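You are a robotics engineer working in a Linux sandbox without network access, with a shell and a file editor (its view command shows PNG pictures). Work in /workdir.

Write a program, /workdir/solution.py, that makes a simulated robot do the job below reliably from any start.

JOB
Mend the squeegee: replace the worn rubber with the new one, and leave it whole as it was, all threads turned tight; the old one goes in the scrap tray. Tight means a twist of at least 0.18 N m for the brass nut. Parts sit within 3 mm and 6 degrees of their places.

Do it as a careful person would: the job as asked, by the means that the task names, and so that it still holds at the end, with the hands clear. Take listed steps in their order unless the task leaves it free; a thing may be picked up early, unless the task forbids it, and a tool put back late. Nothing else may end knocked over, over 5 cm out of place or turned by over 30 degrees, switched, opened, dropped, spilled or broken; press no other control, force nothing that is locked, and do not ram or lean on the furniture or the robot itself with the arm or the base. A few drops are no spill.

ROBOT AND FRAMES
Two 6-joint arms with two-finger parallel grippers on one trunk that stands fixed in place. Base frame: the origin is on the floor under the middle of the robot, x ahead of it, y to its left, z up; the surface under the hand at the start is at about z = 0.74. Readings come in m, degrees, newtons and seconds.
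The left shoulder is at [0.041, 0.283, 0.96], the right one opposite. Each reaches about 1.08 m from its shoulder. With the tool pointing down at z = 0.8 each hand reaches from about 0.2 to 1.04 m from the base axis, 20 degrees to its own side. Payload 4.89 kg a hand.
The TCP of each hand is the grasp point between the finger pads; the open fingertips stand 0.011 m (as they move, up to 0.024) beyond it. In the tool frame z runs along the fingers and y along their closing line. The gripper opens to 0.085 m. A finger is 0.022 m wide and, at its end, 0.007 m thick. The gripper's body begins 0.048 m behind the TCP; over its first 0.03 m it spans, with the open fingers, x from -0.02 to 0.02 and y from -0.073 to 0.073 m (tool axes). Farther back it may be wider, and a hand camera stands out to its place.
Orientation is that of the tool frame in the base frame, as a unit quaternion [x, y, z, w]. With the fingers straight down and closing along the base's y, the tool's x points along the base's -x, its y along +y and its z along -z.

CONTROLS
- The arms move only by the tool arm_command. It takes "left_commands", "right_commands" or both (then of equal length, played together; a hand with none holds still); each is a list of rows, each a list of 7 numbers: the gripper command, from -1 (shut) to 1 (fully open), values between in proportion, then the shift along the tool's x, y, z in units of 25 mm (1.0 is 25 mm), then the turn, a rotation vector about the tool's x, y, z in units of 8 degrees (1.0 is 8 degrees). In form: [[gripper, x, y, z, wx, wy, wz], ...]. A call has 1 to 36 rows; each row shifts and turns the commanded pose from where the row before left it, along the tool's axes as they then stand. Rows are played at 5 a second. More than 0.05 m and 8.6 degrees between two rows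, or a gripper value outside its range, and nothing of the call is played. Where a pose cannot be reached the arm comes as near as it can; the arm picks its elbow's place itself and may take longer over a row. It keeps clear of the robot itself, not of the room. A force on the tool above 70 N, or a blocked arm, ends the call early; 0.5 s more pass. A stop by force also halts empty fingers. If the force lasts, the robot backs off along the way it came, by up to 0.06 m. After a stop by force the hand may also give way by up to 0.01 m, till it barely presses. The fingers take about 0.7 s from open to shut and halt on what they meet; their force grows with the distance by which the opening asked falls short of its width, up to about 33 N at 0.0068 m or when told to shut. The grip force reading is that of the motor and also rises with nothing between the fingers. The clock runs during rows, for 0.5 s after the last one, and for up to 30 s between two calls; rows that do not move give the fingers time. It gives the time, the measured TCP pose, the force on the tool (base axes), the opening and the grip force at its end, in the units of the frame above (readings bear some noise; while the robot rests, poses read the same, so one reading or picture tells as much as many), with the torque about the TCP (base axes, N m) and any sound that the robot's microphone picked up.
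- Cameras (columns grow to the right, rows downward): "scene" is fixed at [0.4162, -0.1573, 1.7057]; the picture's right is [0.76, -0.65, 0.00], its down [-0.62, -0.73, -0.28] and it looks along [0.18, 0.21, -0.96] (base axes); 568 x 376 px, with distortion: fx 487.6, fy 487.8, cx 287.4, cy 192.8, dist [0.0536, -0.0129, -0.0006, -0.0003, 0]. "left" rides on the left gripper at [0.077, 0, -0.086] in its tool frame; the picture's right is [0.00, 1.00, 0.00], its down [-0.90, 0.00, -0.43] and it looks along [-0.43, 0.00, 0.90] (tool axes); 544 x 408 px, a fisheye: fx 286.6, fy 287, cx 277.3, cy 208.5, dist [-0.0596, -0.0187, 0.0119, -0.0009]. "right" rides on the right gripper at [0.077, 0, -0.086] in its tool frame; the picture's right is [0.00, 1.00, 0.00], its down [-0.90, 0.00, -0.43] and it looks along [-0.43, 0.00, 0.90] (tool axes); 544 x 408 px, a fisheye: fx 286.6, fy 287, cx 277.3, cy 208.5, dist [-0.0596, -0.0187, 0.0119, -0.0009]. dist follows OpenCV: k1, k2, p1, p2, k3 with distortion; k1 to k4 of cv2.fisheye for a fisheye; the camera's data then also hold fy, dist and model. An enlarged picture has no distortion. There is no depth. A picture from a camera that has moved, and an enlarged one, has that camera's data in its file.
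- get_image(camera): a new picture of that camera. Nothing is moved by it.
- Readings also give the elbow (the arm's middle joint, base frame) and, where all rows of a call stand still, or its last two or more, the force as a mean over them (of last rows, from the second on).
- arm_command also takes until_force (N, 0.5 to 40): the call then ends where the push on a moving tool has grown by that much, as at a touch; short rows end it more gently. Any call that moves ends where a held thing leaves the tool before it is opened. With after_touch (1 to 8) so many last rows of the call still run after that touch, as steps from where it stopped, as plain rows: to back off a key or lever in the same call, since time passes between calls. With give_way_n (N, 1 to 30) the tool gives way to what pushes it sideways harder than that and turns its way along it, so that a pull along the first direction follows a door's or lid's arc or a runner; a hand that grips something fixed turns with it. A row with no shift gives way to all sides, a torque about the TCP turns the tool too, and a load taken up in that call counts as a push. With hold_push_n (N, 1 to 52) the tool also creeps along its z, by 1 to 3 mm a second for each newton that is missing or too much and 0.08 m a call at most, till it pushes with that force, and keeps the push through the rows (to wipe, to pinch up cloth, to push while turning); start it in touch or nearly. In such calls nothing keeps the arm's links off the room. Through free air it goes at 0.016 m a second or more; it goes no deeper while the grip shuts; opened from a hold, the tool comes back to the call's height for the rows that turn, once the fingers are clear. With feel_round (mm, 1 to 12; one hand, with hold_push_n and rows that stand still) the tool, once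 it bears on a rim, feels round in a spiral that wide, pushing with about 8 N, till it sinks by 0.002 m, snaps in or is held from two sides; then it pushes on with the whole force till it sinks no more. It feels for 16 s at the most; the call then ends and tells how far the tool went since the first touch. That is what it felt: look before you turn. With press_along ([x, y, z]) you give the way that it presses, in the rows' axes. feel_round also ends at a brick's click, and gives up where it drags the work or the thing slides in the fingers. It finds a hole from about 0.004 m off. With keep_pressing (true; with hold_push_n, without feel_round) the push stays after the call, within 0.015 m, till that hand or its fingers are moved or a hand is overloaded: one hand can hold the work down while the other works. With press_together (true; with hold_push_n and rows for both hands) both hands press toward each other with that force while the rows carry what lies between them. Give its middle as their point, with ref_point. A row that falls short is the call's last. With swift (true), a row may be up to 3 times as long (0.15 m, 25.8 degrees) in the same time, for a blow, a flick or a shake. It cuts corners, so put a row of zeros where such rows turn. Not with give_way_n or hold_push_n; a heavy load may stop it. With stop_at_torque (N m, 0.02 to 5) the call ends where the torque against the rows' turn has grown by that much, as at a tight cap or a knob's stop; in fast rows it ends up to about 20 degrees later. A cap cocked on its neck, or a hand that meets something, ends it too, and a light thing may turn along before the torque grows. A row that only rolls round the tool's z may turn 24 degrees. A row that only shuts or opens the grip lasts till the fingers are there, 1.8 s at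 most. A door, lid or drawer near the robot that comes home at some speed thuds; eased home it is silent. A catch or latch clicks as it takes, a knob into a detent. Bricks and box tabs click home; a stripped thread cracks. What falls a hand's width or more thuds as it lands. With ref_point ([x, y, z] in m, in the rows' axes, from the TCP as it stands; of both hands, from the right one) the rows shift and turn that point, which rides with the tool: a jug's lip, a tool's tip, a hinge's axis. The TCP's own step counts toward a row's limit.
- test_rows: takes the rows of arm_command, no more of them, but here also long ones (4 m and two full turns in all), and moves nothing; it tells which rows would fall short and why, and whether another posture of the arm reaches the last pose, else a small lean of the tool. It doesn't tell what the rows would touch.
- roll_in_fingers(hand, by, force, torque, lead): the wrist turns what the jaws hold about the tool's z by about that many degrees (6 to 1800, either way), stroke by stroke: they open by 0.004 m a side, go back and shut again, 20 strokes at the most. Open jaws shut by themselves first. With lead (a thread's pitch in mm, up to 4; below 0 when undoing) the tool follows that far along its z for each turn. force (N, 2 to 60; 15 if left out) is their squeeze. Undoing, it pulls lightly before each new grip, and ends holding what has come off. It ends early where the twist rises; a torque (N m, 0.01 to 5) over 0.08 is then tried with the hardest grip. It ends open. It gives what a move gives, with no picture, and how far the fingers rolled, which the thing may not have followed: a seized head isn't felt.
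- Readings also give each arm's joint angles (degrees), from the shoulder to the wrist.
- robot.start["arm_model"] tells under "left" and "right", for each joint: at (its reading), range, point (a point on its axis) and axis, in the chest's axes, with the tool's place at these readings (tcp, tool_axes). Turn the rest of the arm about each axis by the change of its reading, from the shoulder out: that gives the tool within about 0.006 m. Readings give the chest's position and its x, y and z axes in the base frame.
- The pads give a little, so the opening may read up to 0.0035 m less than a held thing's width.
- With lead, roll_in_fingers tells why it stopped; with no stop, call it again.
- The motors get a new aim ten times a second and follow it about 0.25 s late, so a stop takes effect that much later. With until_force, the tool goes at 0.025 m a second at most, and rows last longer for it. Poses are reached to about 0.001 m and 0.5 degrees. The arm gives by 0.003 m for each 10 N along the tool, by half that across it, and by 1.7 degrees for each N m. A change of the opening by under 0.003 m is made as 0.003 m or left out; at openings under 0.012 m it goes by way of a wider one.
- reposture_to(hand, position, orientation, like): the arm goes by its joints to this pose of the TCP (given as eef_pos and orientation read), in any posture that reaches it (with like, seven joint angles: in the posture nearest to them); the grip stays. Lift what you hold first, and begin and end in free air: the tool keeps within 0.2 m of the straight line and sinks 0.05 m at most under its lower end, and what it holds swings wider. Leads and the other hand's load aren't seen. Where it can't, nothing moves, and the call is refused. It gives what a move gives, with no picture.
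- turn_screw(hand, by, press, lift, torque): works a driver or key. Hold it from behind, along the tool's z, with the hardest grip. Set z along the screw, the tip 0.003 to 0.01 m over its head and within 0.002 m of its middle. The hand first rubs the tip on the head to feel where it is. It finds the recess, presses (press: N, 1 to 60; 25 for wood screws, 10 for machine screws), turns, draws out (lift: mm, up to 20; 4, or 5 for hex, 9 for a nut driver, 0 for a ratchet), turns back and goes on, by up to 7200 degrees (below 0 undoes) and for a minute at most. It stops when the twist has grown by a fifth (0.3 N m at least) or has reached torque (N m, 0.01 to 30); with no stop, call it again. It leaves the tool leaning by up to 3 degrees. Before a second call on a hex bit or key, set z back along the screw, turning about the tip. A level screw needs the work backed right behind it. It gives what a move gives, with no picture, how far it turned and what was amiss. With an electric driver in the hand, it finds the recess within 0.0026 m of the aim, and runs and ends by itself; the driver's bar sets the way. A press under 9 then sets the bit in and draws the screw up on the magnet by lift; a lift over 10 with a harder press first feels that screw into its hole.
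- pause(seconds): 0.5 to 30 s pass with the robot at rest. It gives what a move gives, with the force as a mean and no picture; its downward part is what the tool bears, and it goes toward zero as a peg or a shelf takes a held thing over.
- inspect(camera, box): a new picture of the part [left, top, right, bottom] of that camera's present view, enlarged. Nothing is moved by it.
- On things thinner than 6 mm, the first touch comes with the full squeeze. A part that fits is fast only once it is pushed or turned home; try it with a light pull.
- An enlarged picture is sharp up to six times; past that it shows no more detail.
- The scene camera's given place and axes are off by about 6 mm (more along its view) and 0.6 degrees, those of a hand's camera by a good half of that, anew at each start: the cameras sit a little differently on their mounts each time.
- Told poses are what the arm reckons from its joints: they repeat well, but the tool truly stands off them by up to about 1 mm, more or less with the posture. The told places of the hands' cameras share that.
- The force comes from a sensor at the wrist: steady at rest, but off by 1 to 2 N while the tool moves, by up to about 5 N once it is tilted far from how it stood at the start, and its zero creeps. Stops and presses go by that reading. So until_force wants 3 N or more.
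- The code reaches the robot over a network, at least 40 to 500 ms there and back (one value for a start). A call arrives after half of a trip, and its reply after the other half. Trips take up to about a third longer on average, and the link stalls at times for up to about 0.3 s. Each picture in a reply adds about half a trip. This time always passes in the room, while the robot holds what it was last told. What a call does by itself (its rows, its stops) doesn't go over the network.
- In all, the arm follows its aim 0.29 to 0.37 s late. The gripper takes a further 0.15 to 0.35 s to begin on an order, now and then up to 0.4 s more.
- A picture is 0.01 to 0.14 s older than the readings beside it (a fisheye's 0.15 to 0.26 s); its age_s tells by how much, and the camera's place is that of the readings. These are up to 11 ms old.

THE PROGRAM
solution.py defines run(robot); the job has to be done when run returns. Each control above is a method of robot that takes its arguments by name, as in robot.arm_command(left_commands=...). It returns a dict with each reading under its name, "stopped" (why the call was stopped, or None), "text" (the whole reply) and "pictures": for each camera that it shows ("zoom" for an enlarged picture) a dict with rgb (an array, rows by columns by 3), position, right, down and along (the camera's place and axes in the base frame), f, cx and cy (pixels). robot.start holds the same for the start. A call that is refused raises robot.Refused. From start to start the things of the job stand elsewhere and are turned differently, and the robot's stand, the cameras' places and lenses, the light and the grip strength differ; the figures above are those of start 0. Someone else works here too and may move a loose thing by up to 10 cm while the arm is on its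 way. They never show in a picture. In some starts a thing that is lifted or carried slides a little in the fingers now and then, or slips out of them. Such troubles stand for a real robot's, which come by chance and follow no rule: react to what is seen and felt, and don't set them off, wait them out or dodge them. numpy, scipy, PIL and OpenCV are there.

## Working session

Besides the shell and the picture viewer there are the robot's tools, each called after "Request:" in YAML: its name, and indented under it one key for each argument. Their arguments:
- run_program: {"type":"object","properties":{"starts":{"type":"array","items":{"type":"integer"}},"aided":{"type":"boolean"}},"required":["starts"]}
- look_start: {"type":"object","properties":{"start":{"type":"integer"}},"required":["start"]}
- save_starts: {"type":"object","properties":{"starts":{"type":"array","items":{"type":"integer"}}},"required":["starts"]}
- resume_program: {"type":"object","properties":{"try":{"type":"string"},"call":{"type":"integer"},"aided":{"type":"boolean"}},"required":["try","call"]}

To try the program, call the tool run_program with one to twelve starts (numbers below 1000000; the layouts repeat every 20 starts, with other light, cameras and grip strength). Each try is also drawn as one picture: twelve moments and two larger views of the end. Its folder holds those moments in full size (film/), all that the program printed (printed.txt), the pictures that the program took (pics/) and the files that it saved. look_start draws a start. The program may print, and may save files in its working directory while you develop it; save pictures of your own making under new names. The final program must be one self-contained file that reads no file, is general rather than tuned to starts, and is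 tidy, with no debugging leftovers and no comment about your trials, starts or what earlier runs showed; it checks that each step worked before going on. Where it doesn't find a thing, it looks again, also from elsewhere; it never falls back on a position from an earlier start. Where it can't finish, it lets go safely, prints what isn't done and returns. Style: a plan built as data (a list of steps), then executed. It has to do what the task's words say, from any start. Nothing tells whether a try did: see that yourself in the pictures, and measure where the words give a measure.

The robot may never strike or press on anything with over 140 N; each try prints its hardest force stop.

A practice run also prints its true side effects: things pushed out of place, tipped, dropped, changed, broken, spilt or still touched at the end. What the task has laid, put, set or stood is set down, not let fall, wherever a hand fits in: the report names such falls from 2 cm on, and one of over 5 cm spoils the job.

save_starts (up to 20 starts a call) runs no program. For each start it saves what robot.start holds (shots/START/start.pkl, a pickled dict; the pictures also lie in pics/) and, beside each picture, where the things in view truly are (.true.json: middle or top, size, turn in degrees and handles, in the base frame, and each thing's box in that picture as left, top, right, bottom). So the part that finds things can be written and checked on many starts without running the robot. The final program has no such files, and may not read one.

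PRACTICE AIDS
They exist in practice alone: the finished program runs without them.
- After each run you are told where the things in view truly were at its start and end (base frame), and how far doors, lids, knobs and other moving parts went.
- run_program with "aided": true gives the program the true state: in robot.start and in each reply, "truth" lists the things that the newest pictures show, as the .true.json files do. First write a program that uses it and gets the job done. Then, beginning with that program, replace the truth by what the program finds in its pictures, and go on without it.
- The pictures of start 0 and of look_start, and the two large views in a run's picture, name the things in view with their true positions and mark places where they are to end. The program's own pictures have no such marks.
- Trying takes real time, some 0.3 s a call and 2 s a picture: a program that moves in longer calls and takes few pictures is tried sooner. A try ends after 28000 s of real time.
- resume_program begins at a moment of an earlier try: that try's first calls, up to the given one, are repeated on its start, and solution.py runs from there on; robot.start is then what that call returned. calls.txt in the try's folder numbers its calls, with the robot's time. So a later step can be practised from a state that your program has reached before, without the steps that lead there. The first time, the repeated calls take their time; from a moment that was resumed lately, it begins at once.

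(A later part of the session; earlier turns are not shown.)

Request:
run_program:
  starts: [116,117,118,119,120,121,122,123,124,125,126,127]
  aided: false

```text
start 116: the program ran to its end; ended at 1196 s after 569 calls; force stops 0; side effects: none; picture: runs/033_start116/film.png
truly, at the start (base frame, m): new rubber middle [0.681, -0.155, 0.764], turned 0.0 degrees; clamp bar middle [0.679, 0.06, 0.774], turned -90.0 degrees; brass nut middle [0.679, 0.135, 0.789], turned -90.0 degrees; brass nut middle [0.679, 0.06, 0.789], turned -90.0 degrees; brass nut middle [0.679, -0.015, 0.789], turned -90.0 degrees; worn rubber middle [0.689, 0.06, 0.764], turned -90.0 degrees; scrap top [0.681, 0.3, 0.756], turned -90.0 degrees; scrap tray middle [0.681, 0.3, 0.766], turned -90.0 degrees; number two stencil middle [0.446, 0.45, 0.748], turned -94.0 degrees; letter a stencil middle [0.686, 0.59, 0.748], turned -178.0 degrees; squeegee handle middle [0.655, 0.06, 0.77], turned -90.0 degrees; mending board middle [0.681, 0.06, 0.752], turned -90.0 degrees
truly, at the end (base frame, m): new rubber middle [0.69, 0.059, 0.764], turned -90.0 degrees; clamp bar middle [0.68, 0.059, 0.774], turned -90.0 degrees; brass nut middle [0.68, 0.134, 0.789], turned -104.0 degrees; brass nut middle [0.68, 0.059, 0.789], turned 92.0 degrees; brass nut middle [0.68, -0.016, 0.789], turned 81.0 degrees; worn rubber middle [0.682, 0.298, 0.76], turned -1.0 degrees; scrap top [0.681, 0.3, 0.756], turned -90.0 degrees; number two stencil middle [0.446, 0.45, 0.748], turned -94.0 degrees; red t-shirt middle [0.51, -0.637, 0.766], its own corners (two of the hem, then the upper outer ends) [[0.502, -0.655, 0.741], [0.561, -0.621, 0.741], [0.597, -0.599, 0.745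], [0.437, -0.703, 0.741]], the middle of its top edge [0.625, -0.637, 0.741], 24% lying open; scrap tray middle [0.681, 0.3, 0.766], turned -90.0 degrees; letter a stencil middle [0.686, 0.59, 0.748], turned -178.0 degrees
Done: the squeegee has its new rubber, its nuts are tight and the worn rubber is in the tray.

start 117: the program ran to its end; ended at 1380 s after 617 calls; force stops 0; side effects: none; picture: runs/033_start117/film.png
truly, at the start (base frame, m): new rubber middle [0.681, -0.155, 0.764], turned 0.0 degrees; clamp bar middle [0.679, 0.06, 0.774], turned -90.0 degrees; brass nut middle [0.679, 0.135, 0.789], turned -90.0 degrees; brass nut middle [0.679, 0.06, 0.789], turned -90.0 degrees; brass nut middle [0.679, -0.015, 0.789], turned -90.0 degrees; worn rubber middle [0.689, 0.06, 0.764], turned -90.0 degrees; scrap top [0.681, 0.3, 0.756], turned -90.0 degrees; scrap tray middle [0.681, 0.3, 0.766], turned -90.0 degrees; letter a stencil middle [0.686, 0.59, 0.748], turned -178.0 degrees; number two stencil middle [0.446, 0.45, 0.748], turned -94.0 degrees; squeegee handle middle [0.655, 0.06, 0.77], turned -90.0 degrees; mending board middle [0.681, 0.06, 0.752], turned -90.0 degrees
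truly, at the end (base frame, m): new rubber middle [0.688, 0.059, 0.764], turned -90.0 degrees; clamp bar middle [0.679, 0.059, 0.774], turned -91.0 degrees; brass nut middle [0.679, 0.134, 0.789], turned 67.0 degrees; brass nut middle [0.679, 0.059, 0.789], turned 95.0 degrees; brass nut middle [0.678, -0.016, 0.789], turned -98.0 degrees; worn rubber middle [0.679, 0.297, 0.76], turned -1.0 degrees; scrap top [0.681, 0.3, 0.756], turned -90.0 degrees; number two stencil middle [0.446, 0.45, 0.748], turned -94.0 degrees; scrap tray middle [0.681, 0.3, 0.766], turned -90.0 degrees; red t-shirt middle [0.51, -0.637, 0.766], its own corners (two of the hem, then the upper outer ends) [[0.502, -0.655, 0.741], [0.561, -0.621, 0.741], [0.597, -0.599, 0.745], [0.437, -0.703, 0.741]], the middle of its top edge [0.625, -0.637, 0.741], 24% lying open; letter a stencil middle [0.686, 0.59, 0.748], turned -178.0 degrees
take nut 1 off: the part has slipped in the fingers
put the clamp bar on the studs: the left hand was stopped: stopped in row 7 (left hand): the held thing left the tool; the commanded pose is now the measured one
put the clamp bar on the studs: the left hand was stopped: stopped in row 9 (left hand): the held thing left the tool; the commanded pose is now the measured one
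Done: the squeegee has its new rubber, its nuts are tight and the worn rubber is in the tray.

start 118: the program ran to its end; ended at 1401 s after 603 calls; force stops 0; side effects: none; picture: runs/033_start118/film.png
truly, at the start (base frame, m): new rubber middle [0.631, -0.205, 0.764], turned 0.0 degrees; clamp bar middle [0.629, 0.01, 0.774], turned -90.0 degrees; brass nut middle [0.629, 0.085, 0.789], turned -90.0 degrees; brass nut middle [0.629, 0.01, 0.789], turned -90.0 degrees; brass nut middle [0.629, -0.065, 0.789], turned -90.0 degrees; worn rubber middle [0.639, 0.01, 0.764], turned -90.0 degrees; scrap top [0.631, 0.25, 0.756], turned -90.0 degrees; scrap tray middle [0.631, 0.25, 0.766], turned -90.0 degrees; squeegee handle middle [0.605, 0.01, 0.77], turned -90.0 degrees; number two stencil middle [0.396, 0.4, 0.748], turned -94.0 degrees; mending board middle [0.631, 0.01, 0.752], turned -90.0 degrees
truly, at the end (base frame, m): new rubber middle [0.639, 0.011, 0.764], turned -90.0 degrees; clamp bar middle [0.63, 0.011, 0.774], turned -90.0 degrees; brass nut middle [0.63, 0.086, 0.789], turned 84.0 degrees; brass nut middle [0.63, 0.011, 0.789], turned -104.0 degrees; brass nut middle [0.629, -0.064, 0.789], turned 80.0 degrees; worn rubber middle [0.63, 0.249, 0.76], turned 0.0 degrees; scrap top [0.631, 0.25, 0.756], turned -90.0 degrees; number two stencil middle [0.396, 0.4, 0.748], turned -94.0 degrees; letter a stencil middle [0.636, 0.54, 0.748], turned -178.0 degrees; scrap tray middle [0.631, 0.25, 0.766], turned -90.0 degrees; red t-shirt middle [0.46, -0.687, 0.766], its own corners (two of the hem, then the upper outer ends) [[0.453, -0.705, 0.741], [0.511, -0.671, 0.741], [0.547, -0.649, 0.745], [0.387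, -0.753, 0.741]], the middle of its top edge [0.575, -0.686, 0.741], 24% lying open
put the new rubber on the studs: the right hand was stopped: stopped in row 3 (right hand): the held thing left the tool; the commanded pose is now the measured one
Done: the squeegee has its new rubber, its nuts are tight and the worn rubber is in the tray.

start 119: the program ran to its end; ended at 1300 s after 580 calls; force stops 0; side effects: none; picture: runs/033_start119/film.png
truly, at the start (base frame, m): new rubber middle [0.681, -0.205, 0.764], turned 0.0 degrees; clamp bar middle [0.679, 0.01, 0.774], turned -90.0 degrees; brass nut middle [0.679, 0.085, 0.789], turned -90.0 degrees; brass nut middle [0.679, 0.01, 0.789], turned -90.0 degrees; brass nut middle [0.679, -0.065, 0.789], turned -90.0 degrees; worn rubber middle [0.689, 0.01, 0.764], turned -90.0 degrees; scrap top [0.681, 0.25, 0.756], turned -90.0 degrees; scrap tray middle [0.681, 0.25, 0.766], turned -90.0 degrees; squeegee handle middle [0.655, 0.01, 0.77], turned -90.0 degrees; mending board middle [0.681, 0.01, 0.752], turned -90.0 degrees; number two stencil middle [0.446, 0.4, 0.748], turned -94.0 degrees
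truly, at the end (base frame, m): new rubber middle [0.688, 0.009, 0.764], turned -91.0 degrees; clamp bar middle [0.679, 0.009, 0.774], turned -91.0 degrees; brass nut middle [0.679, 0.084, 0.789], turned 89.0 degrees; brass nut middle [0.679, 0.009, 0.789], turned -88.0 degrees; brass nut middle [0.678, -0.066, 0.789], turned -103.0 degrees; worn rubber middle [0.681, 0.249, 0.76], turned -1.0 degrees; scrap top [0.681, 0.25, 0.756], turned -90.0 degrees; number two stencil middle [0.446, 0.4, 0.748], turned -94.0 degrees; letter a stencil middle [0.686, 0.54, 0.748], turned -178.0 degrees; scrap tray middle [0.681, 0.25, 0.766], turned -90.0 degrees; red t-shirt middle [0.51, -0.687, 0.766], its own corners (two of the hem, then the upper outer ends) [[0.502, -0.705, 0.741], [0.561, -0.671, 0.741], [0.597, -0.649, 0.745], [0.437, -0.753, 0.741]], the middle of its top edge [0.625, -0.687, 0.741], 24% lying open
Done: the squeegee has its new rubber, its nuts are tight and the worn rubber is in the tray.

start 120: the program ran to its end; ended at 1367 s after 585 calls; force stops 0; side effects: none; picture: runs/033_start120/film.png
truly, at the start (base frame, m): new rubber middle [0.631, -0.255, 0.764], turned 0.0 degrees; clamp bar middle [0.629, -0.04, 0.774], turned -90.0 degrees; brass nut middle [0.629, 0.035, 0.789], turned -90.0 degrees; brass nut middle [0.629, -0.04, 0.789], turned -90.0 degrees; brass nut middle [0.629, -0.115, 0.789], turned -90.0 degrees; worn rubber middle [0.639, -0.04, 0.764], turned -90.0 degrees; scrap top [0.631, 0.2, 0.756], turned -90.0 degrees; scrap tray middle [0.631, 0.2, 0.766], turned -90.0 degrees; squeegee handle middle [0.605, -0.04, 0.77], turned -90.0 degrees; mending board middle [0.631, -0.04, 0.752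], turned -90.0 degrees; number two stencil middle [0.396, 0.35, 0.748], turned -94.0 degrees; squeegee leaflet middle [0.899, 0.012, 0.873], turned -89.0 degrees
truly, at the end (base frame, m): new rubber middle [0.639, -0.039, 0.764], turned -90.0 degrees; clamp bar middle [0.63, -0.039, 0.774], turned -91.0 degrees; brass nut middle [0.63, 0.036, 0.789], turned 76.0 degrees; brass nut middle [0.63, -0.039, 0.789], turned -88.0 degrees; brass nut middle [0.629, -0.114, 0.789], turned -94.0 degrees; worn rubber middle [0.631, 0.199, 0.76], turned -1.0 degrees; scrap top [0.631, 0.2, 0.756], turned -90.0 degrees; number two stencil middle [0.396, 0.35, 0.748], turned -94.0 degrees; letter a stencil middle [0.636, 0.49, 0.748], turned -178.0 degrees; scrap tray middle [0.631, 0.2, 0.766], turned -90.0 degrees; red t-shirt middle [0.46, -0.737, 0.766], its own corners (two of the hem, then the upper outer ends) [[0.453, -0.755, 0.741], [0.511, -0.721, 0.741], [0.547, -0.699, 0.745], [0.387, -0.803, 0.741]], the middle of its top edge [0.575, -0.736, 0.741], 24% lying open
Done: the squeegee has its new rubber, its nuts are tight and the worn rubber is in the tray.

start 121: the program ran to its end; ended at 1231 s after 579 calls; force stops 0; side effects: none; picture: runs/033_start121/film.png
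truly, at the start (base frame, m): new rubber middle [0.631, -0.205, 0.764], turned 0.0 degrees; clamp bar middle [0.629, 0.01, 0.774], turned -90.0 degrees; brass nut middle [0.629, 0.085, 0.789], turned -90.0 degrees; brass nut middle [0.629, 0.01, 0.789], turned -90.0 degrees; brass nut middle [0.629, -0.065, 0.789], turned -90.0 degrees; worn rubber middle [0.639, 0.01, 0.764], turned -90.0 degrees; scrap top [0.631, 0.25, 0.756], turned -90.0 degrees; scrap tray middle [0.631, 0.25, 0.766], turned -90.0 degrees; squeegee handle middle [0.605, 0.01, 0.77], turned -90.0 degrees; mending board middle [0.631, 0.01, 0.752], turned -90.0 degrees; number two stencil middle [0.396, 0.4, 0.748], turned -94.0 degrees; squeegee leaflet middle [0.885, -0.009, 0.873], turned -89.0 degrees
truly, at the end (base frame, m): new rubber middle [0.639, 0.01, 0.764], turned -91.0 degrees; clamp bar middle [0.629, 0.01, 0.774], turned -91.0 degrees; brass nut middle [0.63, 0.085, 0.789], turned 80.0 degrees; brass nut middle [0.629, 0.01, 0.789], turned -99.0 degrees; brass nut middle [0.628, -0.065, 0.789], turned -102.0 degrees; worn rubber middle [0.631, 0.249, 0.76], turned -1.0 degrees; scrap top [0.631, 0.25, 0.756], turned -90.0 degrees; number two stencil middle [0.396, 0.4, 0.748], turned -94.0 degrees; letter a stencil middle [0.636, 0.54, 0.748], turned -178.0 degrees; scrap tray middle [0.631, 0.25, 0.766], turned -90.0 degrees; red t-shirt middle [0.46, -0.687, 0.766], its own corners (two of the hem, then the upper outer ends) [[0.452, -0.705, 0.741], [0.511, -0.671, 0.741], [0.547, -0.649, 0.745], [0.387, -0.753, 0.741]], the middle of its top edge [0.575, -0.687, 0.741], 24% lying open
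Done: the squeegee has its new rubber, its nuts are tight and the worn rubber is in the tray.

start 122: the program ran to its end; ended at 1330 s after 585 calls; force stops 0; side effects: none; picture: runs/033_start122/film.png
truly, at the start (base frame, m): new rubber middle [0.731, -0.105, 0.764], turned 0.0 degrees; clamp bar middle [0.729, 0.11, 0.774], turned -90.0 degrees; brass nut middle [0.729, 0.185, 0.789], turned -90.0 degrees; brass nut middle [0.729, 0.11, 0.789], turned -90.0 degrees; brass nut middle [0.729, 0.035, 0.789], turned -90.0 degrees; worn rubber middle [0.739, 0.11, 0.764], turned -90.0 degrees; scrap top [0.731, 0.35, 0.756], turned -90.0 degrees; scrap tray middle [0.731, 0.35, 0.766], turned -90.0 degrees; number two stencil middle [0.496, 0.5, 0.748], turned -94.0 degrees; squeegee handle middle [0.705, 0.11, 0.77], turned -90.0 degrees; mending board middle [0.731, 0.11, 0.752], turned -90.0 degrees; letter a stencil middle [0.736, 0.64, 0.748], turned -178.0 degrees
truly, at the end (base frame, m): new rubber middle [0.739, 0.109, 0.764], turned -90.0 degrees; clamp bar middle [0.73, 0.109, 0.774], turned -91.0 degrees; brass nut middle [0.73, 0.185, 0.789], turned 82.0 degrees; brass nut middle [0.729, 0.11, 0.789], turned -100.0 degrees; brass nut middle [0.729, 0.035, 0.789], turned 85.0 degrees; worn rubber middle [0.731, 0.349, 0.76], turned 0.0 degrees; scrap top [0.731, 0.35, 0.756], turned -90.0 degrees; red t-shirt middle [0.56, -0.587, 0.766], its own corners (two of the hem, then the upper outer ends) [[0.552, -0.605, 0.741], [0.611, -0.571, 0.741], [0.647, -0.549, 0.745], [0.487, -0.653, 0.741]], the middle of its top edge [0.675, -0.587, 0.741], 24% lying open; scrap tray middle [0.731, 0.35, 0.766], turned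 -90.0 degrees; letter a stencil middle [0.736, 0.64, 0.748], turned -178.0 degrees
Done: the squeegee has its new rubber, its nuts are tight and the worn rubber is in the tray.

start 123: the program ran to its end; ended at 1443 s after 575 calls; force stops 0; side effects: none; picture: runs/033_start123/film.png
truly, at the start (base frame, m): new rubber middle [0.631, -0.155, 0.764], turned 0.0 degrees; clamp bar middle [0.629, 0.06, 0.774], turned -90.0 degrees; brass nut middle [0.629, 0.135, 0.789], turned -90.0 degrees; brass nut middle [0.629, 0.06, 0.789], turned -90.0 degrees; brass nut middle [0.629, -0.015, 0.789], turned -90.0 degrees; worn rubber middle [0.639, 0.06, 0.764], turned -90.0 degrees; scrap top [0.631, 0.3, 0.756], turned -90.0 degrees; scrap tray middle [0.631, 0.3, 0.766], turned -90.0 degrees; letter a stencil middle [0.636, 0.59, 0.748], turned -178.0 degrees; number two stencil middle [0.396, 0.45, 0.748], turned -94.0 degrees; squeegee handle middle [0.605, 0.06, 0.77], turned -90.0 degrees; mending board middle [0.631, 0.06, 0.752], turned -90.0 degrees; squeegee leaflet middle [0.891, 0.06, 0.873], turned -92.0 degrees
truly, at the end (base frame, m): new rubber middle [0.638, 0.059, 0.764], turned -91.0 degrees; clamp bar middle [0.629, 0.058, 0.774], turned -91.0 degrees; brass nut middle [0.63, 0.134, 0.789], turned -102.0 degrees; brass nut middle [0.629, 0.059, 0.789], turned -85.0 degrees; brass nut middle [0.628, -0.016, 0.789], turned 71.0 degrees; worn rubber middle [0.632, 0.298, 0.76], turned 0.0 degrees; scrap top [0.631, 0.3, 0.756], turned -90.0 degrees; scrap tray middle [0.631, 0.3, 0.766], turned -90.0 degrees; letter a stencil middle [0.636, 0.59, 0.748], turned -178.0 degrees; red t-shirt middle [0.46, -0.637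, 0.766], its own corners (two of the hem, then the upper outer ends) [[0.452, -0.655, 0.741], [0.511, -0.621, 0.741], [0.547, -0.599, 0.745], [0.387, -0.703, 0.741]], the middle of its top edge [0.575, -0.637, 0.741], 24% lying open
Done: the squeegee has its new rubber, its nuts are tight and the worn rubber is in the tray.

start 124: the program ran to its end; ended at 1380 s after 641 calls; force stops 0; side effects: none; picture: runs/033_start124/film.png
truly, at the start (base frame, m): new rubber middle [0.731, -0.255, 0.764], turned 0.0 degrees; clamp bar middle [0.729, -0.04, 0.774], turned -90.0 degrees; brass nut middle [0.729, 0.035, 0.789], turned -90.0 degrees; brass nut middle [0.729, -0.04, 0.789], turned -90.0 degrees; brass nut middle [0.729, -0.115, 0.789], turned -90.0 degrees; worn rubber middle [0.739, -0.04, 0.764], turned -90.0 degrees; scrap top [0.731, 0.2, 0.756], turned -90.0 degrees; scrap tray middle [0.731, 0.2, 0.766], turned -90.0 degrees; number two stencil middle [0.496, 0.35, 0.748], turned -94.0 degrees; letter a stencil middle [0.736, 0.49, 0.748], turned -178.0 degrees; squeegee handle middle [0.705, -0.04, 0.77], turned -90.0 degrees; mending board middle [0.731, -0.04, 0.752], turned -90.0 degrees
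truly, at the end (base frame, m): new rubber middle [0.739, -0.04, 0.764], turned -91.0 degrees; clamp bar middle [0.729, -0.04, 0.774], turned -91.0 degrees; brass nut middle [0.73, 0.035, 0.789], turned -112.0 degrees; brass nut middle [0.729, -0.04, 0.789], turned -102.0 degrees; brass nut middle [0.729, -0.115, 0.789], turned -106.0 degrees; worn rubber middle [0.732, 0.198, 0.76], turned 0.0 degrees; scrap top [0.731, 0.2, 0.756], turned -90.0 degrees; number two stencil middle [0.496, 0.35, 0.748], turned -94.0 degrees; letter a stencil middle [0.736, 0.49, 0.748], turned -178.0 degrees; red t-shirt middle [0.56, -0.737, 0.766], its own corners (two of the hem, then the upper outer ends) [[0.553, -0.755, 0.741], [0.611, -0.721, 0.741], [0.647, -0.699, 0.745], [0.487, -0.803, 0.741]], the middle of its top edge [0.675, -0.736, 0.741], 24% lying open; scrap tray middle [0.731, 0.2, 0.766], turned -90.0 degrees
put nut 2 on and turn it tight: the right hand was stopped: stopped in row 4 (right hand): the held thing left the tool; the commanded pose is now the measured one
put nut 2 on and turn it tight: the fingers shut to 0 mm
Done: the squeegee has its new rubber, its nuts are tight and the worn rubber is in the tray.

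start 125: the program ran to its end; ended at 1341 s after 581 calls; force stops 0; side effects: none; picture: runs/033_start125/film.png
truly, at the start (base frame, m): new rubber middle [0.731, -0.155, 0.764], turned 0.0 degrees; clamp bar middle [0.729, 0.06, 0.774], turned -90.0 degrees; brass nut middle [0.729, 0.135, 0.789], turned -90.0 degrees; brass nut middle [0.729, 0.06, 0.789], turned -90.0 degrees; brass nut middle [0.729, -0.015, 0.789], turned -90.0 degrees; worn rubber middle [0.739, 0.06, 0.764], turned -90.0 degrees; scrap top [0.731, 0.3, 0.756], turned -90.0 degrees; scrap tray middle [0.731, 0.3, 0.766], turned -90.0 degrees; number two stencil middle [0.496, 0.45, 0.748], turned -94.0 degrees; squeegee handle middle [0.705, 0.06, 0.77], turned -90.0 degrees; mending board middle [0.731, 0.06, 0.752], turned -90.0 degrees
truly, at the end (base frame, m): new rubber middle [0.739, 0.059, 0.764], turned -90.0 degrees; clamp bar middle [0.73, 0.059, 0.774], turned -91.0 degrees; brass nut middle [0.73, 0.134, 0.789], turned 82.0 degrees; brass nut middle [0.729, 0.059, 0.789], turned 85.0 degrees; brass nut middle [0.729, -0.016, 0.789], turned 81.0 degrees; worn rubber middle [0.731, 0.299, 0.76], turned 0.0 degrees; scrap top [0.731, 0.3, 0.756], turned -90.0 degrees; red t-shirt middle [0.56, -0.637, 0.766], its own corners (two of the hem, then the upper outer ends) [[0.552, -0.655, 0.741], [0.611, -0.621, 0.741], [0.647, -0.599, 0.745], [0.487, -0.703, 0.741]], the middle of its top edge [0.675, -0.637, 0.741], 24% lying open; scrap tray middle [0.731, 0.3, 0.766], turned -90.0 degrees; letter a stencil middle [0.736, 0.59, 0.748], turned -178.0 degrees
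Done: the squeegee has its new rubber, its nuts are tight and the worn rubber is in the tray.

start 126: the program ran to its end; ended at 1308 s after 580 calls; force stops 0; side effects: none; picture: runs/033_start126/film.png
truly, at the start (base frame, m): new rubber middle [0.681, -0.205, 0.764], turned 0.0 degrees; clamp bar middle [0.679, 0.01, 0.774], turned -90.0 degrees; brass nut middle [0.679, 0.085, 0.789], turned -90.0 degrees; brass nut middle [0.679, 0.01, 0.789], turned -90.0 degrees; brass nut middle [0.679, -0.065, 0.789], turned -90.0 degrees; worn rubber middle [0.689, 0.01, 0.764], turned -90.0 degrees; scrap top [0.681, 0.25, 0.756], turned -90.0 degrees; scrap tray middle [0.681, 0.25, 0.766], turned -90.0 degrees; squeegee handle middle [0.655, 0.01, 0.77], turned -90.0 degrees; mending board middle [0.681, 0.01, 0.752], turned -90.0 degrees; number two stencil middle [0.446, 0.4, 0.748], turned -94.0 degrees; letter a stencil middle [0.686, 0.54, 0.748], turned -178.0 degrees; squeegee leaflet middle [0.944, -0.073, 0.873], turned -90.0 degrees
truly, at the end (base frame, m): new rubber middle [0.688, 0.009, 0.764], turned -91.0 degrees; clamp bar middle [0.679, 0.009, 0.774], turned -91.0 degrees; brass nut middle [0.679, 0.085, 0.789], turned -96.0 degrees; brass nut middle [0.679, 0.01, 0.789], turned -97.0 degrees; brass nut middle [0.678, -0.065, 0.789], turned -107.0 degrees; worn rubber middle [0.681, 0.247, 0.76], turned -1.0 degrees; scrap top [0.681, 0.25, 0.756], turned -90.0 degrees; number two stencil middle [0.446, 0.4, 0.748], turned -94.0 degrees; letter a stencil middle [0.686, 0.54, 0.748], turned -178.0 degrees; scrap tray middle [0.681, 0.25, 0.766], turned -90.0 degrees; red t-shirt middle [0.51, -0.687, 0.766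], its own corners (two of the hem, then the upper outer ends) [[0.502, -0.705, 0.741], [0.561, -0.671, 0.741], [0.597, -0.649, 0.745], [0.437, -0.753, 0.741]], the middle of its top edge [0.625, -0.687, 0.741], 24% lying open
Done: the squeegee has its new rubber, its nuts are tight and the worn rubber is in the tray.

start 127: the program ran to its end; ended at 1231 s after 589 calls; force stops 0; side effects: none; picture: runs/033_start127/film.png
truly, at the start (base frame, m): new rubber middle [0.631, -0.205, 0.764], turned 0.0 degrees; clamp bar middle [0.629, 0.01, 0.774], turned -90.0 degrees; brass nut middle [0.629, 0.085, 0.789], turned -90.0 degrees; brass nut middle [0.629, 0.01, 0.789], turned -90.0 degrees; brass nut middle [0.629, -0.065, 0.789], turned -90.0 degrees; worn rubber middle [0.639, 0.01, 0.764], turned -90.0 degrees; scrap top [0.631, 0.25, 0.756], turned -90.0 degrees; scrap tray middle [0.631, 0.25, 0.766], turned -90.0 degrees; squeegee handle middle [0.605, 0.01, 0.77], turned -90.0 degrees; mending board middle [0.631, 0.01, 0.752], turned -90.0 degrees; letter a stencil middle [0.636, 0.54, 0.748], turned -178.0 degrees; squeegee leaflet middle [0.904, -0.002, 0.873], turned -90.0 degrees; number two stencil middle [0.396, 0.4, 0.748], turned -94.0 degrees
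truly, at the end (base frame, m): new rubber middle [0.64, 0.01, 0.764], turned -90.0 degrees; clamp bar middle [0.63, 0.01, 0.774], turned -90.0 degrees; brass nut middle [0.63, 0.085, 0.789], turned 77.0 degrees; brass nut middle [0.63, 0.01, 0.789], turned -94.0 degrees; brass nut middle [0.629, -0.065, 0.789], turned -104.0 degrees; worn rubber middle [0.632, 0.25, 0.76], turned 0.0 degrees; scrap top [0.631, 0.25, 0.756], turned -90.0 degrees; number two stencil middle [0.396, 0.4, 0.748], turned -94.0 degrees; letter a stencil middle [0.636, 0.54, 0.748], turned -178.0 degrees; scrap tray middle [0.631, 0.25, 0.766], turned -90.0 degrees; red t-shirt middle [0.46, -0.687, 0.766], its own corners (two of the hem, then the upper outer ends) [[0.453, -0.705, 0.741], [0.511, -0.671, 0.741], [0.547, -0.649, 0.745], [0.387, -0.753, 0.741]], the middle of its top edge [0.575, -0.686, 0.741], 24% lying open
Done: the squeegee has its new rubber, its nuts are tight and the worn rubber is in the tray.
```

View /workdir/runs/033_start117/film.png

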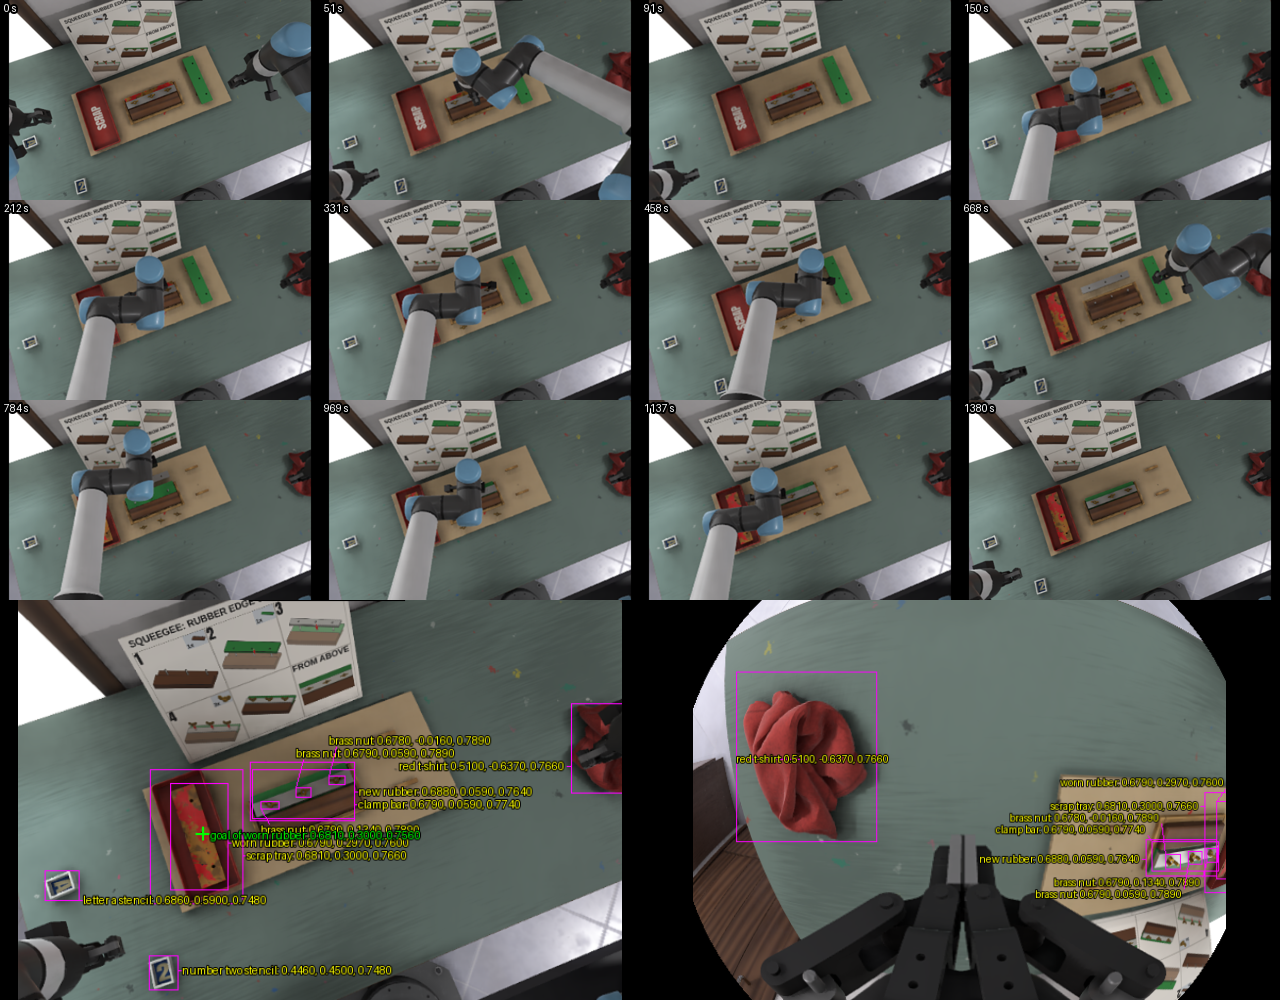

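View /workdir/runs/033_start124/film.png

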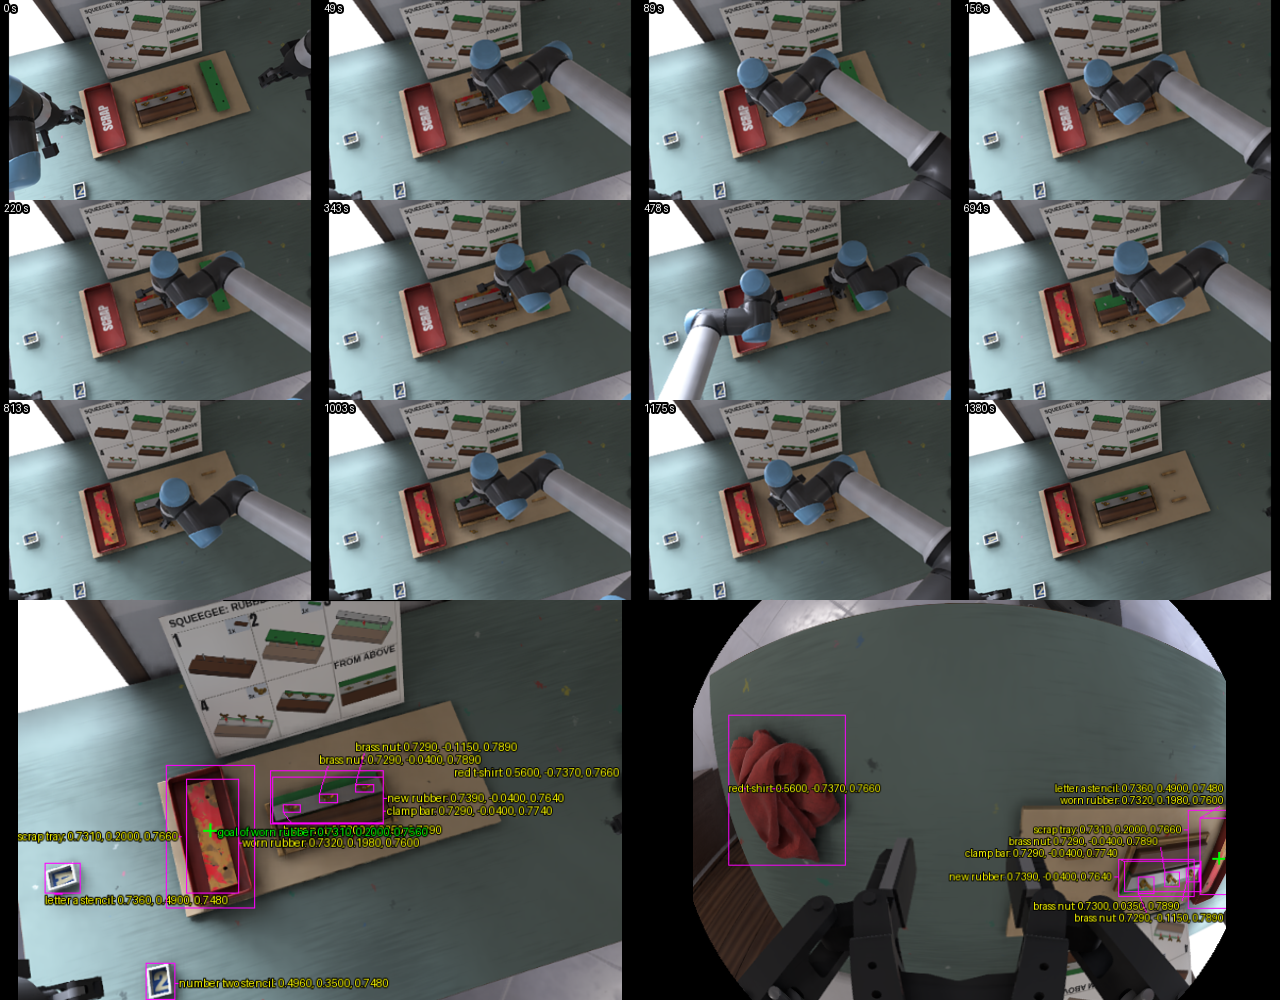

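```bash
cd /workdir; cmp solution.py runs/033_start127/solution.py && echo same; tail -12 runs/033_start127/calls.txt | cut -c1-260; ls runs/033_start127 runs/033_start127/film; cat runs/033_start117/printed.txt; grep -n "#" solution.py | cut -c1-150
```

```text
same
578 1216.8 s arm_command
579 1218.1 s arm_command
580 1219.4 s arm_command
581 1220.9 s arm_command
582 1222.4 s arm_command
583 1224.7 s arm_command
584 1224.7 s get_image
585 1224.8 s inspect
586 1226.4 s arm_command
587 1226.5 s get_image
588 1226.6 s inspect
589 1231.1 s arm_command
runs/033_start127:
calls.txt
film
film.png
pics
printed.txt
solution.py

runs/033_start127/film:
00_0s.png
01_38s.png
02_84s.png
03_151s.png
04_212s.png
05_300s.png
06_420s.png
07_580s.png
08_758s.png
09_935s.png
10_1100s.png
11_1231s.png
take nut 1 off: the part has slipped in the fingers
put the clamp bar on the studs: the left hand was stopped: stopped in row 7 (left hand): the held thing left the tool; the commanded pose is now the measured one
put the clamp bar on the studs: the left hand was stopped: stopped in row 9 (left hand): the held thing left the tool; the commanded pose is now the measured one
Done: the squeegee has its new rubber, its nuts are tight and the worn rubber is in the tray.
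17:# ---------------------------------------------------------------- geometry
107:# ---------------------------------------------------------------- the parts
151:# Colours are stretches in the plane of log(R/G) and log(G/B), counted from the board's colour:
152:# from, to and width.
164:GOOD_COLOUR = 0.35  # a fit's colour score is 1 at best, and about -0.2 where the part is not
166:# Heights count from the top of the clamp bar in its seat.
172:BAR_HEIGHT = 0.74 + 0.012 - BOARD  # table, board and squeegee; measured by touch before it is relied on
181:ON_BOARD = np.array([0.008, 0.005, 0, 0, 0, 6])  # the steps of a search for a thing that lies flat at a known height
226:WORN = Strip('worn rubber', 'worn', 0.052, 0.009, 0.004, hole_offset=0.010, pale=0.1)  # sheen greys its blotches
247:# A nut's origin is the middle of its foot, with the wings along x. A toppled nut is turned by TOPPLE.
263:# The tray's origin is the middle of its rim, with x along it.
270:# The squeegee's origin is on the middle stud; x runs along the studs and y points to the rubber's free edge.
286:# The handle's ridge and the cradle round it show at every stage of the job.
299:# ---------------------------------------------------------------- seeing
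513:# ---------------------------------------------------------------- moving
517:PLAY = np.array([0.001, 0.001, 0.001, 0.6, 0.6, 0.6])  # how nearly the arm reaches its commanded pose
668:# ---------------------------------------------------------------- finding, taking and setting down
670:CROSSING = 0.075  # an empty hand crosses the work with its TCP this high
671:CLEARANCE = STUD_TOP + 0.007  # a carried part's lowest point stays this high
672:FAR_EDGE = 0.14  # the board ends this far beyond the studs, and the leaflet stands behind it
675:NUT_GRIP = 0.0025 + fingertip(HUB_WIDTH)  # height of the TCP over the foot of a nut that it holds
677:NUT_ROW = -0.108  # the nuts wait on the board behind the cradle
678:BITE = 0.006  # how far the fingertips reach down the sides of a strip
690:        self.frames = {}  # the squeegee's pose as each arm measures it
691:        self.places = {}  # where each part was last, in the squeegee's axes; the nuts go by their numbers
693:        self.stuck = False  # a step keeps failing, so the cameras try other places
877:                sunk = 0.01 * (arm.width < self.load.width - 0.003)  # a nut that slides out hangs by its wings
978:# ---------------------------------------------------------------- the steps
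981:STACK_ROW = 0.075  # the bar and the worn rubber wait in front of the cradle
982:SEAT_GAP = 0.0015  # a strip that is felt this near its seat lies flat
984:THREAD = 0.006  # how far a nut travels on its stud
985:FIRST_WING_ANGLE = 28  # started at this angle to the bar, a nut ends with its wings about along it
986:CENTRING = 0.00007  # how far the hand gives way per newton that a nut pulls it aside
987:TIGHT = 0.3  # N m, well over the 0.18 asked for
1281:# ---------------------------------------------------------------- the plan
```

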